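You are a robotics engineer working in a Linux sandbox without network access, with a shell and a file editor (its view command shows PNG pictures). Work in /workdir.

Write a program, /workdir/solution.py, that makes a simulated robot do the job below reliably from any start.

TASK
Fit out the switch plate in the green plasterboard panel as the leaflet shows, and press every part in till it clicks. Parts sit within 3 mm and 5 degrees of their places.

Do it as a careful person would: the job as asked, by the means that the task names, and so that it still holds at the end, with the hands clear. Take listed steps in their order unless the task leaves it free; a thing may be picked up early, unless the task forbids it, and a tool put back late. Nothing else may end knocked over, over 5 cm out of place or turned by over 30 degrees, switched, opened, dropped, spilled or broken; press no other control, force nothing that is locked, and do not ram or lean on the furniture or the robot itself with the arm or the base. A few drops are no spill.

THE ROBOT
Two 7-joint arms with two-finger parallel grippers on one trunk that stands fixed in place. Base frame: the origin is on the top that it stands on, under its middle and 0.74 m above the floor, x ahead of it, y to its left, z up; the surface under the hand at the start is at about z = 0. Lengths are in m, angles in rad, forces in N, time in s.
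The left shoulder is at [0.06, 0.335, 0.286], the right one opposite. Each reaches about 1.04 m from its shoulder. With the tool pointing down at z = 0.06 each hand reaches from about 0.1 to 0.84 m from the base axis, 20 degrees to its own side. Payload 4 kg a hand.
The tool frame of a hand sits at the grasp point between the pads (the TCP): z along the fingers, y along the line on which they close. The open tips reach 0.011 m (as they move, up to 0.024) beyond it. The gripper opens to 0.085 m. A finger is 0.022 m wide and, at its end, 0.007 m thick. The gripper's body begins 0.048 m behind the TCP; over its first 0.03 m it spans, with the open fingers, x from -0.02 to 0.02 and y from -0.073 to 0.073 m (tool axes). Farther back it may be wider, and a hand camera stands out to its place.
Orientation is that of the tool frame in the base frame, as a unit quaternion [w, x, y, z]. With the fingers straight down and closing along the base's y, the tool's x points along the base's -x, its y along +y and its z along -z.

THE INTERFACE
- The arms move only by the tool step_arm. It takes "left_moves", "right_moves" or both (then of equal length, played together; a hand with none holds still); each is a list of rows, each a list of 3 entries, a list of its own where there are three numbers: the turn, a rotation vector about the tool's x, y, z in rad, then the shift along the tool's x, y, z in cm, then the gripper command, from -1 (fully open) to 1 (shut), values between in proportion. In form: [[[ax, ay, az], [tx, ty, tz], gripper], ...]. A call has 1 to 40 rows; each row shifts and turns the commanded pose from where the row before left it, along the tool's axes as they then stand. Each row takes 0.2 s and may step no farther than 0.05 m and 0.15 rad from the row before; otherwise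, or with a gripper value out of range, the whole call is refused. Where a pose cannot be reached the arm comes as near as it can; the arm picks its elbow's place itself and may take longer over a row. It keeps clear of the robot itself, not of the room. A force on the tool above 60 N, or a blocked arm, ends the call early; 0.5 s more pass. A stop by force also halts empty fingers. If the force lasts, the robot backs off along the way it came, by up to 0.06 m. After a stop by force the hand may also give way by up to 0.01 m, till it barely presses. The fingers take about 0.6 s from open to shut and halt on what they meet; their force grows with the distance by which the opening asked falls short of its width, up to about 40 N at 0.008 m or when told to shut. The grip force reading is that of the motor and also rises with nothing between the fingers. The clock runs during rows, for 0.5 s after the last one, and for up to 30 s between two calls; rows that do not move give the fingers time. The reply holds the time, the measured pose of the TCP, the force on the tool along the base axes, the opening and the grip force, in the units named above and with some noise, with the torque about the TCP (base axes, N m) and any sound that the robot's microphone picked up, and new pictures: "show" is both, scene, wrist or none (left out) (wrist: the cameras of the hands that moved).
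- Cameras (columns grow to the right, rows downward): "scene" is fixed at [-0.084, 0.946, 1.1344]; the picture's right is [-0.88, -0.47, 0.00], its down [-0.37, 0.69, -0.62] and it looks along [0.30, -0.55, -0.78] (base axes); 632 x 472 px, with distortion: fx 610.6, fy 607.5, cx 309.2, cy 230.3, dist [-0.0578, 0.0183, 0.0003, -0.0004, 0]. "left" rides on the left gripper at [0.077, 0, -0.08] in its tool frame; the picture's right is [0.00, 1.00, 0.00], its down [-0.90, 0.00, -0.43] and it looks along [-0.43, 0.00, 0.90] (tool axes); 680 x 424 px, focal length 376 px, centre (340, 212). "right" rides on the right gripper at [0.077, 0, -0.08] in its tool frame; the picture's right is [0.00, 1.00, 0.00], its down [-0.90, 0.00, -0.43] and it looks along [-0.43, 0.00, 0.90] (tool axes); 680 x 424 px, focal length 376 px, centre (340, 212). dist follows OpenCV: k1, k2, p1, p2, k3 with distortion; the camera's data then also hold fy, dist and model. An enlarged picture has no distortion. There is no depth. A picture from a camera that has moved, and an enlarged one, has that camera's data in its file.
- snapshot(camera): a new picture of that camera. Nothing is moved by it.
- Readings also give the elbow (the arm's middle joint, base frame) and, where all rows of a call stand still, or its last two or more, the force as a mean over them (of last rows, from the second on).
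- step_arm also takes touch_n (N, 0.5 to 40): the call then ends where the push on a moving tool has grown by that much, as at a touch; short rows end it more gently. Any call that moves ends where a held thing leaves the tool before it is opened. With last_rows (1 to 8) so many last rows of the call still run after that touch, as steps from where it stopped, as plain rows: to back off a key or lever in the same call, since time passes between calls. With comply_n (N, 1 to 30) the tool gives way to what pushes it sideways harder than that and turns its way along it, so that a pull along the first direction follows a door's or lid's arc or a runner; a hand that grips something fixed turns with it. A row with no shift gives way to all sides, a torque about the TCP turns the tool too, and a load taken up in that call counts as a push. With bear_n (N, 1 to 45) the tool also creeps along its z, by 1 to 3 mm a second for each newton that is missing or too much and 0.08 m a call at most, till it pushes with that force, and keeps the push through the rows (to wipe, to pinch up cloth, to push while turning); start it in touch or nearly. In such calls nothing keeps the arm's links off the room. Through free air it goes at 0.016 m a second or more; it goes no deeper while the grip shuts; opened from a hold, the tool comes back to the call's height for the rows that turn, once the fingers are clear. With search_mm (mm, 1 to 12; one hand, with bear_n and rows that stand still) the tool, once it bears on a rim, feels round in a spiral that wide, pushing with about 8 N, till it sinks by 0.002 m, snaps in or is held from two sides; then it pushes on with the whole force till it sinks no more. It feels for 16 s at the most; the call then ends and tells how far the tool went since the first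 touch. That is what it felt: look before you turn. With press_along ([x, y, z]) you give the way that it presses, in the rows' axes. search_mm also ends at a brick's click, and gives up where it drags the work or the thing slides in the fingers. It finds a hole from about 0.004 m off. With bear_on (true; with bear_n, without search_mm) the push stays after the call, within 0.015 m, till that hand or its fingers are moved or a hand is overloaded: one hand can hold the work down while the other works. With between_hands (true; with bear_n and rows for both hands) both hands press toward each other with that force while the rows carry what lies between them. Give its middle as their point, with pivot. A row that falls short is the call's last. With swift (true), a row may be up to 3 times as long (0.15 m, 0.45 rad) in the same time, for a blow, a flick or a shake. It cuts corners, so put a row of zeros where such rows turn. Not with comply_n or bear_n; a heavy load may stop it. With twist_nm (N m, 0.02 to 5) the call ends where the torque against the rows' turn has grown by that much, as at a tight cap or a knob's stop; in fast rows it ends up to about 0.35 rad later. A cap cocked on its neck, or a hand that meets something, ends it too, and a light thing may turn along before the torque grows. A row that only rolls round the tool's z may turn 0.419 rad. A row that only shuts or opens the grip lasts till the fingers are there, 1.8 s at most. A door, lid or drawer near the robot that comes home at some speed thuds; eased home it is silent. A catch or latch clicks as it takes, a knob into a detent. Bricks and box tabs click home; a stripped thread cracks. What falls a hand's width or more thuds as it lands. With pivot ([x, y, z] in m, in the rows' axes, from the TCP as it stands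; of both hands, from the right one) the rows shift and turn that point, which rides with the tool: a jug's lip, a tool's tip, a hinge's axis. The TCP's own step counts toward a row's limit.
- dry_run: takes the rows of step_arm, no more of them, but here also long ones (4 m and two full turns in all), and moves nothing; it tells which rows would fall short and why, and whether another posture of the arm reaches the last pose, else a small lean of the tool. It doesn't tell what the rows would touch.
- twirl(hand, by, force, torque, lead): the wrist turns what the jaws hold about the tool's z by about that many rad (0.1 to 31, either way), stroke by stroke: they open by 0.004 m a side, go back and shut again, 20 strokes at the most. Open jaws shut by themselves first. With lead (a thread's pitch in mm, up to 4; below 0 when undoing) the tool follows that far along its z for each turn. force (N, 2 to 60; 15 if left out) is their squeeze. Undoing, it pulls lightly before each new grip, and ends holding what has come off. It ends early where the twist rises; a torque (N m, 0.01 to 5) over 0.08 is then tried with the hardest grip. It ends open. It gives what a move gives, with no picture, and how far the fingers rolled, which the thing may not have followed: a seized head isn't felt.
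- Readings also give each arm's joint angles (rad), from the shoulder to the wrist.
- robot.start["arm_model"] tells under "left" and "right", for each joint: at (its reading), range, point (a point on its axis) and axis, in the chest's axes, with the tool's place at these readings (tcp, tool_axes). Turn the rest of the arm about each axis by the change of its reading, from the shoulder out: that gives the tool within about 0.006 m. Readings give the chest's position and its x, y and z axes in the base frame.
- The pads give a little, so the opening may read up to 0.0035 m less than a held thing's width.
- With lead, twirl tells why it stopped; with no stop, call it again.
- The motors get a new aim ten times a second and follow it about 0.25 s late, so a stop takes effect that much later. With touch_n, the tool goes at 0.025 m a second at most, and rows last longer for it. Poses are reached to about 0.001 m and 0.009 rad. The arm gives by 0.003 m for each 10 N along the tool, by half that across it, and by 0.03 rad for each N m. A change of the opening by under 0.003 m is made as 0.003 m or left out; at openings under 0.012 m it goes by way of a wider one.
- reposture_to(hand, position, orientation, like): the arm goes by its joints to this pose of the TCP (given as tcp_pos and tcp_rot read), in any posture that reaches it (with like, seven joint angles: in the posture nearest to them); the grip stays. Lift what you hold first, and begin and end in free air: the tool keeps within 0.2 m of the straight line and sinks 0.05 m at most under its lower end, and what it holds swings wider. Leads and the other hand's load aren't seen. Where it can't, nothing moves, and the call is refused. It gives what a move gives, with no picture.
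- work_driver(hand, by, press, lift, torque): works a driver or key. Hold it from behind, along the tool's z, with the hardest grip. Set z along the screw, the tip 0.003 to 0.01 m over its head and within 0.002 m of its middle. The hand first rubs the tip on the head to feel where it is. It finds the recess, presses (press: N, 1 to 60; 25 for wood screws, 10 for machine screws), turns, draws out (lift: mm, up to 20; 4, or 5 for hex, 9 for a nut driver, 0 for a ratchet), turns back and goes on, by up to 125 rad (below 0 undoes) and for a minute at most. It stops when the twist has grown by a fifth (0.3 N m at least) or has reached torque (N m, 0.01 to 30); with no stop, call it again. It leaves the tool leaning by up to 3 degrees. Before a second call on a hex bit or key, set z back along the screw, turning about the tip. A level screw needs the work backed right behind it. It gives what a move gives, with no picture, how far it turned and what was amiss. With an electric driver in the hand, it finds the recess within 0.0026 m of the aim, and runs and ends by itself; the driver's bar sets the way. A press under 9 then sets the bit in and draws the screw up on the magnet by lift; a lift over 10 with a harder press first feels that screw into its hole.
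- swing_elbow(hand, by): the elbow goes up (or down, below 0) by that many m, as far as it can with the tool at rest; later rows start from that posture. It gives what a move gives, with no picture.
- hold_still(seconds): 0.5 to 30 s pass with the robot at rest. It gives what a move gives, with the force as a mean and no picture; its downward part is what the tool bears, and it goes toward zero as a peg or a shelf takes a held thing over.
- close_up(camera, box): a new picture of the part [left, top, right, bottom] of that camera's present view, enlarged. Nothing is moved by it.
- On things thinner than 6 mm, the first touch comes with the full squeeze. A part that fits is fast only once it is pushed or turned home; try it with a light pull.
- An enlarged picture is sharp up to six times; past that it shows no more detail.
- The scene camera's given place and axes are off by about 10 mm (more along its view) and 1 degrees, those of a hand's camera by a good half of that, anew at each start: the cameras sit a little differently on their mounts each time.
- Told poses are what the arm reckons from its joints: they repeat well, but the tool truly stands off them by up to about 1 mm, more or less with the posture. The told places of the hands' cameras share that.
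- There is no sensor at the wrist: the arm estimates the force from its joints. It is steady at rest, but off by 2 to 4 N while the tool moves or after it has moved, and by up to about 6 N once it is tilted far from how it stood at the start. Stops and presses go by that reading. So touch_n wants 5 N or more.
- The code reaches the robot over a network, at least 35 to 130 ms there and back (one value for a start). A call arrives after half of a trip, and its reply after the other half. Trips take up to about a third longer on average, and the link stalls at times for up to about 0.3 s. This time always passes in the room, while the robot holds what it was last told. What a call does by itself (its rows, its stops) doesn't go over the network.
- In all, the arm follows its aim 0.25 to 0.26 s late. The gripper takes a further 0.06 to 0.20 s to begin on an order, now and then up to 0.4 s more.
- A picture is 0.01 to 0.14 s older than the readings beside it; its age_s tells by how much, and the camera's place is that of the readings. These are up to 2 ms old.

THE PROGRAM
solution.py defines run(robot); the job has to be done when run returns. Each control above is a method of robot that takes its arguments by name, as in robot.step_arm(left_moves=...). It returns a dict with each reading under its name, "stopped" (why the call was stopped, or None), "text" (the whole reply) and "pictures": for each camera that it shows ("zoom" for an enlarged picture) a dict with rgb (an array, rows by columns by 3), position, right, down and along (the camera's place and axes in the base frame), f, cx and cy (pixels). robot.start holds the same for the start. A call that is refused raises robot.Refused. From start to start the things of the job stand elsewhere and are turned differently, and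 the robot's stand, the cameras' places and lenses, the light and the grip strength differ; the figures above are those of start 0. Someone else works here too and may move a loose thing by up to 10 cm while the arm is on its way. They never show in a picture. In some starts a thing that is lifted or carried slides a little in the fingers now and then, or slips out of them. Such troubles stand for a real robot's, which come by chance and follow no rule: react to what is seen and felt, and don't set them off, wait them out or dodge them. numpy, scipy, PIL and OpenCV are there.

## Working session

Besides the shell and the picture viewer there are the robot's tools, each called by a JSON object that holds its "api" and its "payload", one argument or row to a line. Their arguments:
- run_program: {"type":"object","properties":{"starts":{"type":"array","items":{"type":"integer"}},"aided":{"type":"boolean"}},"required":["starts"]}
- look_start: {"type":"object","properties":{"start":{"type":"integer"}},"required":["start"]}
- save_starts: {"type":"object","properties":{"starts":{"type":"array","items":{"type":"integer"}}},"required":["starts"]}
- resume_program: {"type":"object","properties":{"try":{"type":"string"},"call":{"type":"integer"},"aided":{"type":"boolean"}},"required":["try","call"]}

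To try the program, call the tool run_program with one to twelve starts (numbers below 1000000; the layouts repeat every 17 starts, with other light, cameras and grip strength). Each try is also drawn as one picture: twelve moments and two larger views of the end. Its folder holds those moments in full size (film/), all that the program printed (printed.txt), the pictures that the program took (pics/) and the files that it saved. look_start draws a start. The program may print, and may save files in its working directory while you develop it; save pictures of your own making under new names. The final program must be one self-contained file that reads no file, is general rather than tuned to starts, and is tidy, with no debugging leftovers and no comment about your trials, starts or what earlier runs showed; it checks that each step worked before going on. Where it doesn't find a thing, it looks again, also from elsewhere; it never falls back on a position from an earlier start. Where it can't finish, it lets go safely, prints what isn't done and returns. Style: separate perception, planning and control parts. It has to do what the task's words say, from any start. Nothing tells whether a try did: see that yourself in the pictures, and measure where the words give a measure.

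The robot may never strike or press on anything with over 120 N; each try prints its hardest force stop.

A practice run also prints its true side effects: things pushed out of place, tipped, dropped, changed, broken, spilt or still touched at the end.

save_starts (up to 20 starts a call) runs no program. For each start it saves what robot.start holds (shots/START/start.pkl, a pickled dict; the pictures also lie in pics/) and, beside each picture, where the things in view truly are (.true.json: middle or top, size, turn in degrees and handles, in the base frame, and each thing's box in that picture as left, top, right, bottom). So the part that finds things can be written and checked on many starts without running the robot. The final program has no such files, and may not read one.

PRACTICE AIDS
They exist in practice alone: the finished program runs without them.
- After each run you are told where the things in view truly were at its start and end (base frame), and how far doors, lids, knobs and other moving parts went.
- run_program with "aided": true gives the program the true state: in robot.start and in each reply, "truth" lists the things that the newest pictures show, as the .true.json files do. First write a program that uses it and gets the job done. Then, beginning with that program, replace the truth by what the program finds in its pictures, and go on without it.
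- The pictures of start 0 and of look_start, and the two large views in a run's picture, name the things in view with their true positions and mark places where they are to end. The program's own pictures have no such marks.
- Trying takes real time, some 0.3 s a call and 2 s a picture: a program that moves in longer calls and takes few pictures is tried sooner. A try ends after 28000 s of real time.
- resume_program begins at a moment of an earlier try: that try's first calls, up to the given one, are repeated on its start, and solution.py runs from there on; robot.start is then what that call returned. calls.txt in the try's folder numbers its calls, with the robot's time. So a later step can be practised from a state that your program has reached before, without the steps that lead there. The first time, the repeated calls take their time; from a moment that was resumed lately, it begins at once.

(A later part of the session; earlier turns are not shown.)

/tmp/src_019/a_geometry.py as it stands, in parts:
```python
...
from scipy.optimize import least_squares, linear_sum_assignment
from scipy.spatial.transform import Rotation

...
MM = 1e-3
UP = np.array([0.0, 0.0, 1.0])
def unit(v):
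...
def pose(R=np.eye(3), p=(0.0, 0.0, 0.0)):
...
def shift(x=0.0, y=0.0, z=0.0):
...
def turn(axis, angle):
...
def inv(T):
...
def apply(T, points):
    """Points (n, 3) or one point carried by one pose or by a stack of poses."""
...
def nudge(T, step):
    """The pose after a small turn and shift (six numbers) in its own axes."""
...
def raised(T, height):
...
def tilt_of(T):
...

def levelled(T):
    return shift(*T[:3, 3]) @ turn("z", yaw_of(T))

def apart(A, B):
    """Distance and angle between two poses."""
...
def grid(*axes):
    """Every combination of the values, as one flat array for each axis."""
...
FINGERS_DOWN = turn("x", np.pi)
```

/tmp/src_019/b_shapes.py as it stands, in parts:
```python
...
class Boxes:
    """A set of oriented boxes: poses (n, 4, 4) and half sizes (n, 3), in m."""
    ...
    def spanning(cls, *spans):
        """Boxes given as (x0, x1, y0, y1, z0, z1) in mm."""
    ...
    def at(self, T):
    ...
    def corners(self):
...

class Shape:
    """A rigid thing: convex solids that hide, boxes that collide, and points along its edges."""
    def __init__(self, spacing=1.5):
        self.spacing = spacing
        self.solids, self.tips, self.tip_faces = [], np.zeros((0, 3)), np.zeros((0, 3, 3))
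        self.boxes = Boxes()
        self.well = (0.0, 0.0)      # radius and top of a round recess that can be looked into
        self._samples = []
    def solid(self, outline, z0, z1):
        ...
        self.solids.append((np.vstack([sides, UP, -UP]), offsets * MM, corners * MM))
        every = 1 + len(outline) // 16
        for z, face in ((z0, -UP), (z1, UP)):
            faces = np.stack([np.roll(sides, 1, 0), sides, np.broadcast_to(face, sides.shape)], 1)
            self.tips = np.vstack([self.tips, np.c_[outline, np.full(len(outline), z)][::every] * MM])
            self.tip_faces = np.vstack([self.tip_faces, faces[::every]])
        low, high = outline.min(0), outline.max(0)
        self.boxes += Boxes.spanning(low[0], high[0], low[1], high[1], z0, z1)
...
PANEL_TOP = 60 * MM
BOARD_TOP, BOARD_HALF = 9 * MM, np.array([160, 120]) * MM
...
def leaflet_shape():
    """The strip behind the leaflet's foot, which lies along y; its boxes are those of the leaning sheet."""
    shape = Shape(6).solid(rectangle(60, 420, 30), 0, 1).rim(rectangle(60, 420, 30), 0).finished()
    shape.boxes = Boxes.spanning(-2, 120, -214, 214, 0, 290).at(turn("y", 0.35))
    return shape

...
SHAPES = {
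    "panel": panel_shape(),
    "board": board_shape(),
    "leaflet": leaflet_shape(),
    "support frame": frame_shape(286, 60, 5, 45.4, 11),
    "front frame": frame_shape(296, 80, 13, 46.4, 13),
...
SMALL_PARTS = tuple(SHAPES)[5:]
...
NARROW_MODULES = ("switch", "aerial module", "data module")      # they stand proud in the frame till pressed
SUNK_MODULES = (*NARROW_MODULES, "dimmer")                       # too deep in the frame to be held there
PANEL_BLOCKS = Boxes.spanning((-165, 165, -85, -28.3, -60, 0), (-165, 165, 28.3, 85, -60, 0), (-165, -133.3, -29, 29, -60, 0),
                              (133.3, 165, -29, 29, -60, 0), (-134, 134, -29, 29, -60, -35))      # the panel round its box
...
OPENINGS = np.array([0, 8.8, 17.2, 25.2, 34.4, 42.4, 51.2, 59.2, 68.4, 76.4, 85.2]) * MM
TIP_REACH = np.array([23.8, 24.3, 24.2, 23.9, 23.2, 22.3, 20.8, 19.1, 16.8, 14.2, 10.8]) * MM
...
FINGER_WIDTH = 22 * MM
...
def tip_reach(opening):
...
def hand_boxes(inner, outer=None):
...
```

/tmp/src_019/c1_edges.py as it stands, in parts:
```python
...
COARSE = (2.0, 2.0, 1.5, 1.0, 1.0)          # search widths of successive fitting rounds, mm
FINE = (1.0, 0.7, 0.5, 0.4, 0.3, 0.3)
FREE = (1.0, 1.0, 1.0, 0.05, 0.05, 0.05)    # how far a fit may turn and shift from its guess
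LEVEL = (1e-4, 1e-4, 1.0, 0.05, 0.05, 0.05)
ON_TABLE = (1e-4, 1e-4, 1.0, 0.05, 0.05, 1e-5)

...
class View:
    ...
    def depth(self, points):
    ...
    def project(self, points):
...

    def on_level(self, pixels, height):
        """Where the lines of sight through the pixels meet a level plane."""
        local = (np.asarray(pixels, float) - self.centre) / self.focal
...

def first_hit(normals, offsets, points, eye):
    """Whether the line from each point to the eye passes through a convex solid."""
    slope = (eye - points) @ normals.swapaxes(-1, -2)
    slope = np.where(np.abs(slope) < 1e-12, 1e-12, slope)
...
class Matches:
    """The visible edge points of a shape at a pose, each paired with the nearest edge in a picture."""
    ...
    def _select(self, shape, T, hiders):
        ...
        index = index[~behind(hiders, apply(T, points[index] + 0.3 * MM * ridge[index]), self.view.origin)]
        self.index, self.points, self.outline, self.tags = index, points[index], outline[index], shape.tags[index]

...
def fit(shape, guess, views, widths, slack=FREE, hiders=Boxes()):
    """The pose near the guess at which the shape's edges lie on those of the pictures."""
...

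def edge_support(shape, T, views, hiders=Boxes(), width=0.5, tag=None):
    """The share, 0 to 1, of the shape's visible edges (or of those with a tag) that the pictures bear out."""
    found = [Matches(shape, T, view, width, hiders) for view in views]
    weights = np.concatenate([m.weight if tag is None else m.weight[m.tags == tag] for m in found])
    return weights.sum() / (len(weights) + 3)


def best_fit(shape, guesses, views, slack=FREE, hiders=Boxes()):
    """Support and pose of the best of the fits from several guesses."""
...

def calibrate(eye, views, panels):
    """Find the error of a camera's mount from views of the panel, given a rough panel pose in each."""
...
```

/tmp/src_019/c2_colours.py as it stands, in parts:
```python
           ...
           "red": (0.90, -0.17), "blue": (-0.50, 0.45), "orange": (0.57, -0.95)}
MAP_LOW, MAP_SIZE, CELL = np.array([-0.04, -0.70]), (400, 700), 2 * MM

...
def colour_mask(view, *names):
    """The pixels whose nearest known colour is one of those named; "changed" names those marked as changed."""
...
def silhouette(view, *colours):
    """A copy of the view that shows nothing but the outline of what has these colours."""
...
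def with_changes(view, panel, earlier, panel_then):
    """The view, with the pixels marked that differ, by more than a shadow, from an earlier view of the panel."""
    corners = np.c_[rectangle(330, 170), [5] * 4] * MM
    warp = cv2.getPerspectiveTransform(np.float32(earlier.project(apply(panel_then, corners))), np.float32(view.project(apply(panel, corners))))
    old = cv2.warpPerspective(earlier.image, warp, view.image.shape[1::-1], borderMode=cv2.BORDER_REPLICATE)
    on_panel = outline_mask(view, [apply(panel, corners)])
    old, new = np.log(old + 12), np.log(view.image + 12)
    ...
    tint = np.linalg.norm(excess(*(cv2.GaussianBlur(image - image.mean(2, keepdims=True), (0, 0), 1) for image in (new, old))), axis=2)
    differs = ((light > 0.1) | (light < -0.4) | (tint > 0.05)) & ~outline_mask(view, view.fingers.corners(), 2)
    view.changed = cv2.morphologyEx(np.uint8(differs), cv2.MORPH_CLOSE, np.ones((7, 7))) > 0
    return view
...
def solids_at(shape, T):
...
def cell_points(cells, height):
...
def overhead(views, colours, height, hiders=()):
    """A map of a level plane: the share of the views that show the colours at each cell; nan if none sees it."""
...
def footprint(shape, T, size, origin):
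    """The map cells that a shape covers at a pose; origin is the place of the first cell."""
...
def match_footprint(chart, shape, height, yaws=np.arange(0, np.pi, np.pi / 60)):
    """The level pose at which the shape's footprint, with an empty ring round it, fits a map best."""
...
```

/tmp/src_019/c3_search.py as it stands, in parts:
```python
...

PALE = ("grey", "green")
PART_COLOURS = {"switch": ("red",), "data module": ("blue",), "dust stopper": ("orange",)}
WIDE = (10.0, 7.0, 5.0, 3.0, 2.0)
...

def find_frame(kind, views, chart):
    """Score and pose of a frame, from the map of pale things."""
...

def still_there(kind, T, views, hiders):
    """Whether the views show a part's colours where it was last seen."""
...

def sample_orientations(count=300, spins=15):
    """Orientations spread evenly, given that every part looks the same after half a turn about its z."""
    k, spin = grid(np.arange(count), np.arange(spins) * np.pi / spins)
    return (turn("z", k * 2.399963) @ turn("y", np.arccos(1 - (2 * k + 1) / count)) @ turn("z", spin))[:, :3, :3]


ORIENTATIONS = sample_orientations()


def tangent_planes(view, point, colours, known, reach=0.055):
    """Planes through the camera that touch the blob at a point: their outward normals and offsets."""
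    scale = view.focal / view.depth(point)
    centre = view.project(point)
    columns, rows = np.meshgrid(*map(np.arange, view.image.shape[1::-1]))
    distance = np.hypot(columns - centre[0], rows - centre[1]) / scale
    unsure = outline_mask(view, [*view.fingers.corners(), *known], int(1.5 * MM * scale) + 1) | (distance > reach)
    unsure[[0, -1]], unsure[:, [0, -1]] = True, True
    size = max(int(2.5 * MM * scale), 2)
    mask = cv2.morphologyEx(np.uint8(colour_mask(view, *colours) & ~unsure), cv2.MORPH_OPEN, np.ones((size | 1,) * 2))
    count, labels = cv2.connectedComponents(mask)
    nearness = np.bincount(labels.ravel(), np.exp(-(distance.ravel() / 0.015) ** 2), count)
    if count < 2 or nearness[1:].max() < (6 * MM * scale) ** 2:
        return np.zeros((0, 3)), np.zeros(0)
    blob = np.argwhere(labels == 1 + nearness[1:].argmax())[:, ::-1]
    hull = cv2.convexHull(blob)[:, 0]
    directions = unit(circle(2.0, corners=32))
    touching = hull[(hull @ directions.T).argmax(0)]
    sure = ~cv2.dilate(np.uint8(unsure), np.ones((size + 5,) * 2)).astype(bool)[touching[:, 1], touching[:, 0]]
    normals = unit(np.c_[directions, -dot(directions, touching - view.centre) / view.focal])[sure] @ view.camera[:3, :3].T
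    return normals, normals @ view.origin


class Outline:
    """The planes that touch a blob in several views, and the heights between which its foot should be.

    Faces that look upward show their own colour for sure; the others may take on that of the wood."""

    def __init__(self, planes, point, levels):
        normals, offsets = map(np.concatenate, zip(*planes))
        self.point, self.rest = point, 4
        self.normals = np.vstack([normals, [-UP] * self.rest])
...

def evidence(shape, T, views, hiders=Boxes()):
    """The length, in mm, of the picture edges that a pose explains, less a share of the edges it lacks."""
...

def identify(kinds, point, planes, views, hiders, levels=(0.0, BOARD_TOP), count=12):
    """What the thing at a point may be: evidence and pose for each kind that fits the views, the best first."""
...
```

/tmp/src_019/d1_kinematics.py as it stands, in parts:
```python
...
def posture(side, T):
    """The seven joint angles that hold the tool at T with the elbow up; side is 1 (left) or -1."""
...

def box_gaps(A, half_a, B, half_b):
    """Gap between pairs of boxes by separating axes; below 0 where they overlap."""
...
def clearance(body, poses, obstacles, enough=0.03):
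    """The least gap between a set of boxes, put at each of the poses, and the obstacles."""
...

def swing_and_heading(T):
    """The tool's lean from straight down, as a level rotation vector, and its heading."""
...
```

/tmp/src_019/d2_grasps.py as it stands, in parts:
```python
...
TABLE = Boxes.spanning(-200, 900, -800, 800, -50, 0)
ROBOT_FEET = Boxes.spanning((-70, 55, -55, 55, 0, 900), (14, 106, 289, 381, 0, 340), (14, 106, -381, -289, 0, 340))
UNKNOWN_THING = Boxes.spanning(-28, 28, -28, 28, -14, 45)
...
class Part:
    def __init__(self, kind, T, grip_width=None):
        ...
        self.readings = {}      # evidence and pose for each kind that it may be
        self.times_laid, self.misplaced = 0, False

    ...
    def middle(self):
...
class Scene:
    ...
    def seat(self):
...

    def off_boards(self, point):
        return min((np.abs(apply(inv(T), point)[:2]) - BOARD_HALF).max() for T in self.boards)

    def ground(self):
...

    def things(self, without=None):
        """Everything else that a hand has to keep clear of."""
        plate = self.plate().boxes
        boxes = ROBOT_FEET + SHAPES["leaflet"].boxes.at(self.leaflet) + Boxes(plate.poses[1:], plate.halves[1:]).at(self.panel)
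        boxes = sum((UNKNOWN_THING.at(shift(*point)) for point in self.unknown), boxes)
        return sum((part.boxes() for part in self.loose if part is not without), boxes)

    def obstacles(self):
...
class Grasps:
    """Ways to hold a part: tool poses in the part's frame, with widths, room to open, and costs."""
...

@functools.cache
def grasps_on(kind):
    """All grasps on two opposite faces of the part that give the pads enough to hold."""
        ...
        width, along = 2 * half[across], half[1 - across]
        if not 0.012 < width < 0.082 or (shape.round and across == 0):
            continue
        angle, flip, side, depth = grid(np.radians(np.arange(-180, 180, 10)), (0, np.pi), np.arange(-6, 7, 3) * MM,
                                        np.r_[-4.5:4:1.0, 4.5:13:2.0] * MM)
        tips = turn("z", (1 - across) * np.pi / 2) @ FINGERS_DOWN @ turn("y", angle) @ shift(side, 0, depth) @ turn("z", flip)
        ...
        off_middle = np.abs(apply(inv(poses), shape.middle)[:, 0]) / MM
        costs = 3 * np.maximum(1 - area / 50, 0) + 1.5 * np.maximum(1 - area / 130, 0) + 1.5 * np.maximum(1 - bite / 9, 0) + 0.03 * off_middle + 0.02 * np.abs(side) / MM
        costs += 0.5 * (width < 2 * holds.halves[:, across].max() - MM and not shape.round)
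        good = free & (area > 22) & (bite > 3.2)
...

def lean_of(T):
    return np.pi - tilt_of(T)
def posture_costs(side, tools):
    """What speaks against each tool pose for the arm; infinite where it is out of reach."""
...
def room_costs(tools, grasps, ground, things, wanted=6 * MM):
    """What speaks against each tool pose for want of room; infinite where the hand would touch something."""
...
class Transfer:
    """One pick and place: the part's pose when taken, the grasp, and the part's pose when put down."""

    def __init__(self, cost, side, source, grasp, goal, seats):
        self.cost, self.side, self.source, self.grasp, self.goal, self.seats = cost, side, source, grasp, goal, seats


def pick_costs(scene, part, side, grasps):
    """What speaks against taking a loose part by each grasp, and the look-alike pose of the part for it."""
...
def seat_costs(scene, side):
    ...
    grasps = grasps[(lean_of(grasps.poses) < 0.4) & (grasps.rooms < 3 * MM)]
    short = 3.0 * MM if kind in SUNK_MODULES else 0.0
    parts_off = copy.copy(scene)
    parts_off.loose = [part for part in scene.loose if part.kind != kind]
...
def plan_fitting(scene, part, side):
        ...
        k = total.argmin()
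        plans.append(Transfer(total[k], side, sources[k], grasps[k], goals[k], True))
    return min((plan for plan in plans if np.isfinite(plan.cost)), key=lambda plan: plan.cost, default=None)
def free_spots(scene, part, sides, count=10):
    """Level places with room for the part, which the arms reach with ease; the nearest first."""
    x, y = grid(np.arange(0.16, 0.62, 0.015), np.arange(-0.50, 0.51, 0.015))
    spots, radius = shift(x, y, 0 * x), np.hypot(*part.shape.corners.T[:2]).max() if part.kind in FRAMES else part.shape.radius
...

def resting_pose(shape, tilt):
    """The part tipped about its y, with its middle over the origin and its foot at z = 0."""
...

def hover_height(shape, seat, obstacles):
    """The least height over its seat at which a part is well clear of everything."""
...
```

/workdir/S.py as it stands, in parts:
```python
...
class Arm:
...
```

```bash
cd /workdir && python3 - <<'E'
import re
def edit(f,*pairs):
    s=open(f).read()
    for a,b in pairs:
        assert s.count(a)==1,(f,a[:60],s.count(a)); s=s.replace(a,b)
    open(f,'w').write(s)
def cut(f,start,end,new=''):
    s=open(f).read(); i=s.index(start); j=s.index(end,i) if end else len(s); old=s[i:j]; open(f,'w').write(s[:i]+new+s[j:]); return old
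open('/workdir/ed.py','w').write('''def edit(f,*pairs):
    f='/workdir/src/'+f; s=open(f).read()
    for a,b in pairs:
        assert s.count(a)==1,(f,a[:60],s.count(a)); s=s.replace(a,b)
    open(f,'w').write(s)
def cut(f,start,end,new=''):
    f='/workdir/src/'+f; s=open(f).read(); i=s.index(start); j=s.index(end,i) if end else len(s); old=s[i:j]; open(f,'w').write(s[:i]+new+s[j:]); return old
''')
from ed import *
edit('a_geometry.py',('from scipy.spatial.transform import Rotation','from scipy.sparse import csr_matrix\nfrom scipy.spatial.transform import Rotation'))
cut('a_geometry.py','def levelled','def apart')
gaps=cut('d1_kinematics.py','def box_gaps','def swing_and_heading')
edit('b_shapes.py',('class Shape:',gaps+'class Shape:'),
 ('''        self.solids, self.tips, self.tip_faces = [], np.zeros((0, 3)), np.zeros((0, 3, 3))
        self.boxes = Boxes()
''','''        self.solids, self.boxes = [], Boxes()
'''),
 ('''        every = 1 + len(outline) // 16
        for z, face in ((z0, -UP), (z1, UP)):
            faces = np.stack([np.roll(sides, 1, 0), sides, np.broadcast_to(face, sides.shape)], 1)
            self.tips = np.vstack([self.tips, np.c_[outline, np.full(len(outline), z)][::every] * MM])
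            self.tip_faces = np.vstack([self.tip_faces, faces[::every]])
''',''),
 ('''    shape.boxes = Boxes.spanning(-2, 120, -214, 214, 0, 290).at(turn("y", 0.35))
''','''    shape.boxes = Boxes.spanning((-2, 120, -214, 214, 0, 290), (70, 400, -250, 250, 0, 330)).at(turn("y", 0.35))
'''),
 ('its boxes are those of the leaning sheet.','its boxes hold the leaning sheet and its stand.'))
edit('c1_edges.py',('LEVEL = (1e-4, 1e-4, 1.0, 0.05, 0.05, 0.05)\n',''),
 ('self.index, self.points, self.outline, self.tags = index, points[index], outline[index], shape.tags[index]','self.index, self.points, self.tags = index, points[index], shape.tags[index]'),
 ('''def edge_support(shape, T, views, hiders=Boxes(), width=0.5, tag=None):
    """The share, 0 to 1, of the shape's visible edges (or of those with a tag) that the pictures bear out."""
    found = [Matches(shape, T, view, width, hiders) for view in views]
    weights = np.concatenate([m.weight if tag is None else m.weight[m.tags == tag] for m in found])
''','''def edge_support(shape, T, views, hiders=Boxes(), width=0.5):
    """The share, 0 to 1, of the shape's visible edges that the pictures bear out."""
    weights = np.concatenate([Matches(shape, T, view, width, hiders).weight for view in views])
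'''))
cut('c1_edges.py','\n    def on_level','\n\ndef first_hit')
ev=cut('c3_search.py','def evidence','def identify')
cut('c1_edges.py','def best_fit','def calibrate',ev)
cut('c3_search.py','def sample_orientations',None,'''def sample_orientations(count=300, spins=15):
    """Orientations spread evenly, given that every part looks the same after half a turn about its z."""
    k, spin = grid(np.arange(count), np.arange(spins) * np.pi / spins)
    return (turn("z", k * 2.399963) @ turn("y", np.arccos(1 - (2 * k + 1) / count)) @ turn("z", spin))[:, :3, :3]


ORIENTATIONS = sample_orientations()
SEARCH_OFFSETS = np.c_[tuple(grid(*[np.arange(-18, 19, 2) * MM] * 3))]


class EdgeChart:
    """The edges round a point of a picture, blurred and sorted by direction, to try many poses at once."""

    DIRECTIONS, STEP, HALF, PLAY = 8, 1.5 * MM, 28, 16      # HALF holds a part and PLAY its shifts, both in steps

    def __init__(self, view, point):
        scale, size = view.focal / view.depth(point) * self.STEP, 2 * (self.HALF + self.PLAY) + 1
        self.sight = unit(view.origin - point)
        self.slopes = np.float32((view.project(point + MM * np.eye(3)) - view.project(point)).T / (MM * scale))
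        warp = np.c_[np.eye(2) * scale, view.project(point) - scale * (size // 2)]
        dx, dy = (cv2.Sobel(view.image, cv2.CV_32F, *order) / 8 for order in ((1, 0), (0, 1)))
        hidden = outline_mask(view, view.fingers.corners())
        spread = cv2.getStructuringElement(cv2.MORPH_ELLIPSE, (int(1.6 * scale) | 1,) * 2)
        charts = []
        for angle in np.arange(self.DIRECTIONS) * np.pi / self.DIRECTIONS:
            c, s = np.float32([np.cos(angle), np.sin(angle)])
            across, askew = np.square(c * dy - s * dx).sum(2), np.square(c * dx + s * dy).sum(2)
            strength = cv2.dilate(cv2.GaussianBlur(across / (across + 25 + 3 * askew), (0, 0), 0.7), spread)
            strength = cv2.GaussianBlur(np.where(hidden, 0, strength - 0.35), (0, 0), 0.6 * scale)
            charts.append(cv2.warpAffine(strength, warp, (size, size), flags=cv2.WARP_INVERSE_MAP | cv2.INTER_LINEAR))
        shifts = 2 * self.PLAY + 1
        self.windows = np.lib.stride_tricks.sliding_window_view(np.array(charts), (shifts, shifts), (1, 2)).reshape(-1, shifts ** 2)
        column, row = np.clip(np.rint(SEARCH_OFFSETS @ self.slopes.T).astype(int) + self.PLAY, 0, shifts - 1).T
        self.shift_of_offset = row * shifts + column

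    def scores(self, shape, R):
        """How well the shape lies on the edges, for each orientation and each shift in the picture."""
        sight, slopes, size = self.sight @ R, self.slopes @ np.float32(R), 2 * self.HALF + 1
        front1, front2 = sight @ shape.face1[::3].T > 0, sight @ shape.face2[::3].T > 0
        case, k = np.nonzero((front1 != front2) | front1 & ~shape.limbs[::3])
        places = (slopes @ np.float32(shape.points - shape.middle)[::3].T)[case, :, k].T
        along = (slopes @ np.float32(shape.tangents)[::3].T)[case, :, k].T * self.STEP
        column, row = np.int32(np.clip(places + self.HALF + 0.5, 0, size - 1))
        direction = np.int32(np.rint(np.arctan2(along[1], along[0]) / np.pi * self.DIRECTIONS)) % self.DIRECTIONS
        cells = (direction * size + row) * size + column
        templates = csr_matrix((np.hypot(*along), (case, cells)), (len(R), len(self.windows)), np.float32)
        templates.data = np.minimum(templates.data, 1.3)
        return templates @ self.windows


class Surroundings:
    """What is known to be round a part: boxes that hide it, boxes that bear it, and the seat that may take it in."""

    def __init__(self, hiders, solid, seat):
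        self.hiders, self.solid, self.seat = hiders, solid, seat

    def doubt(self, shape, poses):
        """What speaks against each pose because the part would float or sink into something, in units of evidence."""
        gap = clearance(shape.boxes, poses, self.solid, 0.012) / MM * (apart(poses, self.seat)[0] > 0.012)
        return np.where(gap > -10, 4 * np.maximum(np.abs(gap) - 2.5, 0), np.inf)


def guess_poses(kinds, point, views, surroundings):
    """Kinds and rough poses, unlike each other, that fit the edges round a point."""
    charts, found = [EdgeChart(view, point) for view in views], []
    for kind in kinds:
        shape = SHAPES[kind]
        R = ORIENTATIONS[::15] if shape.round else ORIENTATIONS
        tables = [chart.scores(shape, R) for chart in charts]
        likely = np.argsort(-sum(table.max(1) for table in tables))[:600]
        scores = sum(table[likely][:, chart.shift_of_offset] for table, chart in zip(tables, charts))
        poses = pose(R[likely], point + SEARCH_OFFSETS[scores.argmax(1)] - R[likely] @ shape.middle)
        scores = scores.max(1) - 1000 * np.isinf(surroundings.doubt(shape, poses))
        for rank in range(30):
            T = poses[scores.argmax()]
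            found.append((rank < 3, scores.max(), kind, T))
            spun_alike = shape.round | (np.abs(poses[:, :3, 0] @ T[:3, 0]) > 0.96)
            scores[(poses[:, :3, 2] @ T[:3, 2] > 0.96) & spun_alike & (apart(poses, T)[0] < 6 * MM)] = -np.inf
    found.sort(key=lambda entry: entry[:2], reverse=True)
    return [entry[2:] for entry in found[:30 + 3 * len(kinds)]]


def identify(guesses, views, surroundings):
    """What a thing may be, from guessed kinds and poses: evidence and pose for each kind that fits, the best first."""
    hiders, found = surroundings.hiders, []

    def try_out(kind, guess, widths):
        shape = SHAPES[kind]
        T = fit(shape, guess, views, widths, hiders=hiders)
        found.append((evidence(shape, T, views, hiders) - surroundings.doubt(shape, T[None])[0], kind, T))

    for kind, guess in guesses:
        try_out(kind, guess, COARSE[1:] + FINE[1:])
    _, kind, best = max(found, key=lambda entry: entry[0])
    for step in np.vstack([np.eye(6), -np.eye(6)]) * [0.08, 0.08, 0.04, 2 * MM, 2 * MM, 2 * MM]:
        try_out(kind, nudge(best, step), FINE)
    readings = {}
    for score, kind, T in sorted(found, key=lambda entry: -entry[0]):
        readings.setdefault(kind, (score, T))
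    return {kind: (score, T) for kind, (score, T) in readings.items()
            if score > 20 and edge_support(SHAPES[kind], T, views, hiders) > 0.48}


def fit_held(shape, expected, width, view):
    """Support and pose, in the tool frame, of a part between the fingers: it can slide and swing only along the pads."""
    across = np.abs(expected[1, :3]) > 0.7
    slack = np.r_[np.where(across, 0.1, 0.02), np.where(across, 0.001, 0.003)]
    pads = shift(z=tip_reach(width) - 3 * MM)

    def best(swings, xs, zs):
        swing, x, z = grid(swings, np.array(xs) * MM, np.array(zs) * MM)
        guesses = view.tool @ pads @ shift(x, 0, z) @ turn("y", swing) @ inv(pads) @ expected
        poses = [fit(shape, guess, [view], widths, slack) for guess in guesses for widths in (FINE, COARSE + FINE)]
        return max(((evidence(shape, T, [view]), T) for T in poses), key=lambda entry: entry[0])

    score, T = best([0], [0], [0])
    doubtful = edge_support(shape, T, [view]) < 0.65
    other_score, other = best(np.arange(-3, 4) * 0.17, (-5, 0, 5), (0, 4, 8, 12)) if doubtful else best([0], [0], (4, 8))
    T = other if other_score > 1.15 * score + 5 else T
    return edge_support(shape, T, [view]), inv(view.tool) @ T
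''')
E
python3 - <<'E'
import sys; sys.path.insert(0,'/workdir')
import S; from S import *
for k in SMALL_PARTS: print(k, round(SHAPES[k].radius*1000,1),end='; ')
E
```

```text
socket 37.6; switch 28.5; aerial module 30.6; data module 30.1; dimmer 38.1; rocker 25.3; round-hole cover 25.3; square-hole cover 25.3; dimmer cover 31.9; knob 16.9; dust stopper 22.8; 
```

```bash
cd /workdir && python3 - <<'E'
from ed import *
cut('c3_search.py','def find_frame','def still_there','''def find_frame(kind, views, colours, charts, rolls=(0.0,)):
    """Support and pose of a frame, from maps of its colours, each under the height of its plane."""
    shape, outlines = SHAPES[kind], [silhouette(view, *colours) for view in views]
    flat = [match_footprint(chart, shape, height - shape.corners[:, 2].min()) for height, chart in charts.items()]
    rough = [fit(shape, T @ turn("x", roll), outlines, WIDE + (2.0, 2.0), (0.1, 0.1, 0.1, 0.02, 0.02, 0.01)) for T in flat for roll in rolls]
    poses = [fit(shape, T @ turn("x", roll), views, COARSE + FINE) for T in rough for roll in (0.0, -0.12, 0.12)]
    best = max(poses, key=lambda T: evidence(shape, T, views))
    return edge_support(shape, best, views), best


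def find_spots(chart, share, height):
    """The middles of the blobs in a map that are as large as a part, the largest first; both ends of long blobs too."""
    mask = cv2.morphologyEx(np.uint8(np.nan_to_num(chart) > share), cv2.MORPH_CLOSE, np.ones((3, 3)))
    count, labels = cv2.connectedComponents(cv2.morphologyEx(mask, cv2.MORPH_OPEN, np.ones((3, 3))))
    spots = []
    for cells in sorted((np.argwhere(labels == k) for k in range(1, count)), key=len, reverse=True):
        if len(cells) * CELL ** 2 > 160e-6:
            spreads, axes = np.linalg.eigh(np.cov(cells.T))
            length = np.sqrt(12 * spreads[1])
            shares = () if length * CELL > 0.13 else (0.0,) if length * CELL < 0.065 else (-0.28, 0.28, 0.0)
            spots += [cell_points(cells.mean(0) + share * length * axes[:, 1], height) for share in shares]
    return spots


def changed_spots(views, panel):
    """The places on the panel where the views show changes."""
    height = PANEL_TOP + 0.012
    chart = overhead(views, ("changed",), height) * footprint(SHAPES["panel"], panel, MAP_SIZE, MAP_LOW)
    return [point for share in (0.7, 0.4) for point in find_spots(chart, share, height)[:3]]


''')
edit('c2_colours.py',
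 ('''    """The view, with the pixels marked that differ, by more than a shadow, from an earlier view of the panel."""
''','''    """The view, with those pixels marked that differ from an earlier view of the panel or are pale beside it."""
'''),
 ('on_panel = outline_mask(view, [apply(panel, corners)])','on_panel = outline_mask(view, solids_at(SHAPES["panel"], panel), 2)'),
 ('''    differs = ((light > 0.1) | (light < -0.4) | (tint > 0.05)) & ~outline_mask(view, view.fingers.corners(), 2)
''','''    differs = np.where(on_panel, (light > 0.1) | (light < -0.4) | (tint > 0.05), colour_mask(view, *PALE))
    differs &= ~outline_mask(view, view.fingers.corners(), 2)
'''),
 ('MAP_LOW, MAP_SIZE, CELL =','PALE = ("grey", "green")\nMAP_LOW, MAP_SIZE, CELL ='))
edit('c3_search.py',('PALE = ("grey", "green")\n',''))

# planning
edit('d2_grasps.py',
('''    def things(self, without=None):
        """Everything else that a hand has to keep clear of."""
        plate = self.plate().boxes
        boxes = ROBOT_FEET + SHAPES["leaflet"].boxes.at(self.leaflet) + Boxes(plate.poses[1:], plate.halves[1:]).at(self.panel)
        boxes = sum((UNKNOWN_THING.at(shift(*point)) for point in self.unknown), boxes)
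        return sum((part.boxes() for part in self.loose if part is not without), boxes)
''','''    def part_boxes(self, without=None):
        """The fitted parts and the loose ones."""
        fitted = sum((SHAPES[kind].boxes.at(self.panel @ shift(*seat)) for kind, seat in self.steps[:self.steps_done]), Boxes())
        return sum((part.boxes() for part in self.loose if part is not without), fitted)

    def things(self, without=None):
        """Everything on the ground that a hand has to keep clear of."""
        boxes = ROBOT_FEET + SHAPES["leaflet"].boxes.at(self.leaflet) + self.part_boxes(without)
        return sum((UNKNOWN_THING.at(shift(*point)) for point in self.unknown), boxes)

    def surroundings(self, without=None):
        parts = self.part_boxes(without)
        return Surroundings(parts + PANEL_BLOCKS.at(self.panel), parts + self.ground(), self.seat())
'''),
('''    def off_boards(self, point):
        return min((np.abs(apply(inv(T), point)[:2]) - BOARD_HALF).max() for T in self.boards)
''','''    def off_work(self, point):
        """How far a place is from the boards and the panel."""
        areas = [(T, BOARD_HALF) for T in self.boards] + [(self.panel, SHAPES["panel"].boxes.halves[0, :2])]
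        return min(np.linalg.norm(np.maximum(np.abs(apply(inv(T), point)[:2]) - half, 0)) for T, half in areas)

    def may_lie_at(self, point):
        """Whether a part can have got to this place: near the work, and not behind the leaflet."""
        behind_leaflet, beside_leaflet, _ = apply(inv(self.leaflet), point)
        return (self.off_work(point) < 0.2 and point[0] < 0.68 and abs(point[1]) < 0.62
                and (behind_leaflet < 0.01 or abs(beside_leaflet) > 0.21))
'''),
('''        if not 0.012 < width < 0.082 or (shape.round and across == 0):
            continue
        angle, flip, side, depth = grid(np.radians(np.arange(-180, 180, 10)), (0, np.pi), np.arange(-6, 7, 3) * MM,
                                        np.r_[-4.5:4:1.0, 4.5:13:2.0] * MM)''','''        if not 0.012 < width < 0.082 or half[2] < 3 * MM or (shape.round and across == 0):
            continue
        angle, flip, side, depth = grid(np.radians(np.arange(-180, 180, 10)), (0, np.pi), np.arange(-6, 7, 3) * MM,
                                        np.r_[-4.5:4:1.0, 4.5:13:2.0] * MM)'''),
('''        costs = 3 * np.maximum(1 - area / 50, 0) + 1.5 * np.maximum(1 - area / 130, 0) + 1.5 * np.maximum(1 - bite / 9, 0) + 0.03 * off_middle + 0.02 * np.abs(side) / MM
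''','''        costs = (3 * lack(area, 50) + 1.5 * lack(area, 130) + 1.2 * lack(bite, 9) + 1.0 * lack(bite, 18)
                 + 0.03 * off_middle + 0.02 * np.abs(side) / MM)
'''),
('''@functools.cache
def grasps_on(kind):''','''def lack(value, wanted):
    return np.maximum(1 - value / wanted, 0)


@functools.cache
def grasps_on(kind):'''),
('''def lean_of(T):''','''def rough_grasps(part):
    """Grasps from above on whatever the fingers meet, for a part that lies too badly for a grasp on its faces."""
    shape, T = part.shape, part.pose
    leans = np.concatenate([turn("y", [0.0, -0.4, 0.4]), turn("x", [-0.3, 0.3])])
    lying = T[:3, np.abs(T[2, :3]).argmin()]
    heading, lean, side, bite = grid(np.arctan2(lying[1], lying[0]) + np.arange(24) * np.pi / 12, np.arange(len(leans)),
                                     np.arange(-12, 13, 4) * MM, np.array([5, 7.5, 10, 14, 19]) * MM)
    tips = inv(T) @ shift(*part.middle()) @ turn("z", heading) @ FINGERS_DOWN @ leans[lean] @ shift(side)
    x, y, z = np.moveaxis(apply(inv(tips), shape.points[::2]), -1, 0)
    between = np.abs(x) < FINGER_WIDTH / 2
    depth = np.where(between, z, 1).min(1) + bite
    between &= z < depth[:, None]
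    low, high = np.where(between, y, 1).min(1), np.where(between, y, -1).max(1)
    widths = np.ceil((high - low) / (3 * MM)) * 3 * MM
    pinched = [np.where(between & (np.abs(y - end[:, None]) < 1.5 * MM), x, np.nan) for end in (low, high)]
    good = (widths > 8 * MM) & (widths < 0.078)
    first, second = (np.array([np.nanmin(xs[good], 1), np.nanmax(xs[good], 1)]) for xs in pinched)
    askew = np.maximum(np.maximum(first[0] - second[1], second[0] - first[1]), 0) / widths[good]
    tips = (tips @ shift(0, (low + high) / 2, depth))[good]
    poses = tips @ shift(z=-np.interp(widths[good], OPENINGS, TIP_REACH))
    costs = 4 * askew + 2 * lack(bite[good], 19 * MM) + 80 * np.abs(side[good]) + 0.5 * (lean[good] > 0)
    return Grasps(poses, widths[good], np.full(len(costs), 3 * MM), costs)


def lean_of(T):'''),
('''    def __init__(self, cost, side, source, grasp, goal, seats):
        self.cost, self.side, self.source, self.grasp, self.goal, self.seats = cost, side, source, grasp, goal, seats
''','''    def __init__(self, cost, side, source, grasp, goal, purpose):
        self.cost, self.side, self.source, self.grasp, self.goal = cost, side, source, grasp, goal
        self.purpose = purpose      # "seat", "turn" or "free"
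'''),
('goals[k], True))','goals[k], "seat"))'),
('    short = 3.0 * MM if kind in SUNK_MODULES else 0.0\n','    short = (9.0 if kind in NARROW_MODULES else 3.0 if kind in SUNK_MODULES else 0.0) * MM\n'),
('np.arange(0.16, 0.62, 0.015), np.arange(-0.50, 0.51, 0.015)','np.arange(0.16, 0.57, 0.015), np.arange(-0.48, 0.49, 0.015)'),
)
cut('d2_grasps.py','def resting_pose','def hover_height','''def resting_pose(shape, T):
    """The part turned as at T, with its middle over the origin and its foot at z = 0."""
    return shift(*-apply(T, shape.middle)[:2], -apply(T, shape.corners)[:, 2].min()) @ T


def raising_costs(scene, part, side, goals):
    """What speaks against taking the part aslant, to stand it up, from each of these poses on its side."""
    up = goals[0, 2, :3]
    slant = shift(*part.shape.middle) @ turn("y", np.sign(up[0]) * np.pi / 4) @ FINGERS_DOWN @ shift(z=-0.025)
    tools = np.stack([goals @ slant, goals @ slant @ turn("z", np.pi)])
    costs = posture_costs(side, tools)
    near = np.isfinite(costs)
    costs[near] += 3 * lack(clearance(hand_boxes(0.06), tools[near], scene.things(part) + scene.ground(), 0.015), 0.005)
    return costs.min(0)


def plan_setting_down(scene, part, side, fitting_side, tilt):
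    """The best transfer that leaves a part in a free place: upright (tilt 0), on its side, or as it lies (tilt None)."""
    rest = resting_pose(part.shape, part.pose if tilt is None else turn("y", tilt))
    grasps, spots = rough_grasps(part) if tilt is None else grasps_on(part.kind), free_spots(scene, part, {side, fitting_side})
    grasps = grasps[lean_of(rest @ grasps.poses) < 1.2]
    grasps = grasps[np.isfinite(room_costs(rest @ grasps.poses, grasps, TABLE, Boxes()))]
    if not spots or not len(grasps.costs):
        return None
    ground, things = scene.ground(), scene.things(part)
    spot_costs, places = map(np.array, zip(*spots))
    goals = (places[:, None] @ turn("z", np.arange(24) * np.pi / 12) @ rest).reshape(-1, 4, 4)
    goal_costs = np.repeat(spot_costs, 24) + (raising_costs(scene, part, fitting_side, goals) if tilt else 0)
    goal_costs[clearance(part.shape.boxes, raised(goals, 4 * MM), ground + things, MM) < -2 * MM] = np.inf

    picks, sources = pick_costs(scene, part, side, grasps)
    order = np.argsort(picks + 1.2 * lean_of(rest @ grasps.poses) ** 2)
    _, first = np.unique(np.round(grasps.poses[order, :3, :3], 2).reshape(-1, 9) + 0.0, axis=0, return_index=True)
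    which, goal = grid(order[np.sort(first)][:24], np.arange(len(goals)))
    tools = goals[goal] @ grasps.poses[which]
    wrist_travel = np.abs(posture(side, tools) - posture(side, sources[which] @ grasps.poses[which]))[:, 4:].sum(1)
    costs = picks[which] + goal_costs[goal] + posture_costs(side, tools) + 0.15 * wrist_travel
    best = np.argsort(costs)[:1500]
    total = costs[best] + room_costs(tools[best], grasps[which[best]], ground, things)
    k = best[total.argmin()]
    transfer = Transfer(total.min(), side, sources[which[k]], grasps[which[k]], goals[goal[k]], "free" if tilt is None else "turn")
    return transfer if np.isfinite(transfer.cost) else None


def plan_next_move(scene, part):
    """The transfer that brings a part onto its seat, or best nearer to it; None if there is none."""
    own = 1 if part.middle()[1] > 0 else -1
    handicap = {own: 0.0, -own: 1.5}
    options, fitting = [], {}
    for side in handicap:
        grasps, costs, _ = seat_costs(scene, side)
        fitting[side] = np.min(costs + grasps.costs, initial=20.0) + handicap[side]
        if plan := plan_fitting(scene, part, side):
            options.append((plan.cost + handicap[side], plan))
    fitter = min(fitting, key=fitting.get)
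    on_side = abs(part.pose[2, 0]) > 0.85
    ways = [(0.0, 0.7 + 3 * part.times_moved * (tilt_of(part.pose) < 0.2)), (None, 6.5 + 3 * part.times_moved)]
    if tilt_of(part.pose) > 0.7:
        ways[1:1] = [(tilt, 4.0 + on_side * (4 * part.times_moved - 1)) for tilt in (np.pi / 2, -np.pi / 2)]
    for (tilt, further), side in itertools.product(ways, handicap):
        least = fitting[fitter] + further + handicap[side]
        if all(cost > least + 1 for cost, _ in options) and (plan := plan_setting_down(scene, part, side, fitter, tilt)):
            options.append((least + plan.cost, plan))
    return min(options, key=lambda option: option[0], default=(0, None))[1]


''')
edit('d2_grasps.py',('self.times_laid, self.misplaced = 0, False','self.times_moved, self.misplaced = 0, False'),
('    costs[near] += 3 * lack(clearance(hand_boxes(0.06), tools[near], scene.things(part) + scene.ground(), 0.015), 0.005)\n','    costs[near] += 3 * lack(clearance(hand_boxes(0.06), tools[near], scene.things(part) + PANEL_BLOCKS.at(scene.panel), 0.015), 0.015)\n'))
E
grep -n "def plan_view" -A18 src/d1_kinematics.py | tail -6
```

```text
129-    for earlier in seen_from:
130-        cost += 8 * np.maximum(0.65 - np.arccos(np.clip(sight @ unit(point - earlier), -1, 1)), 0)
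131-    order = np.argsort(cost)
132-    order = order[margin[order] > 0.12][:300]
133-    order = order[clearance(arm.body(), poses[order], obstacles) > 0.025]
134-    return poses[order[0]] if len(order) else None
```

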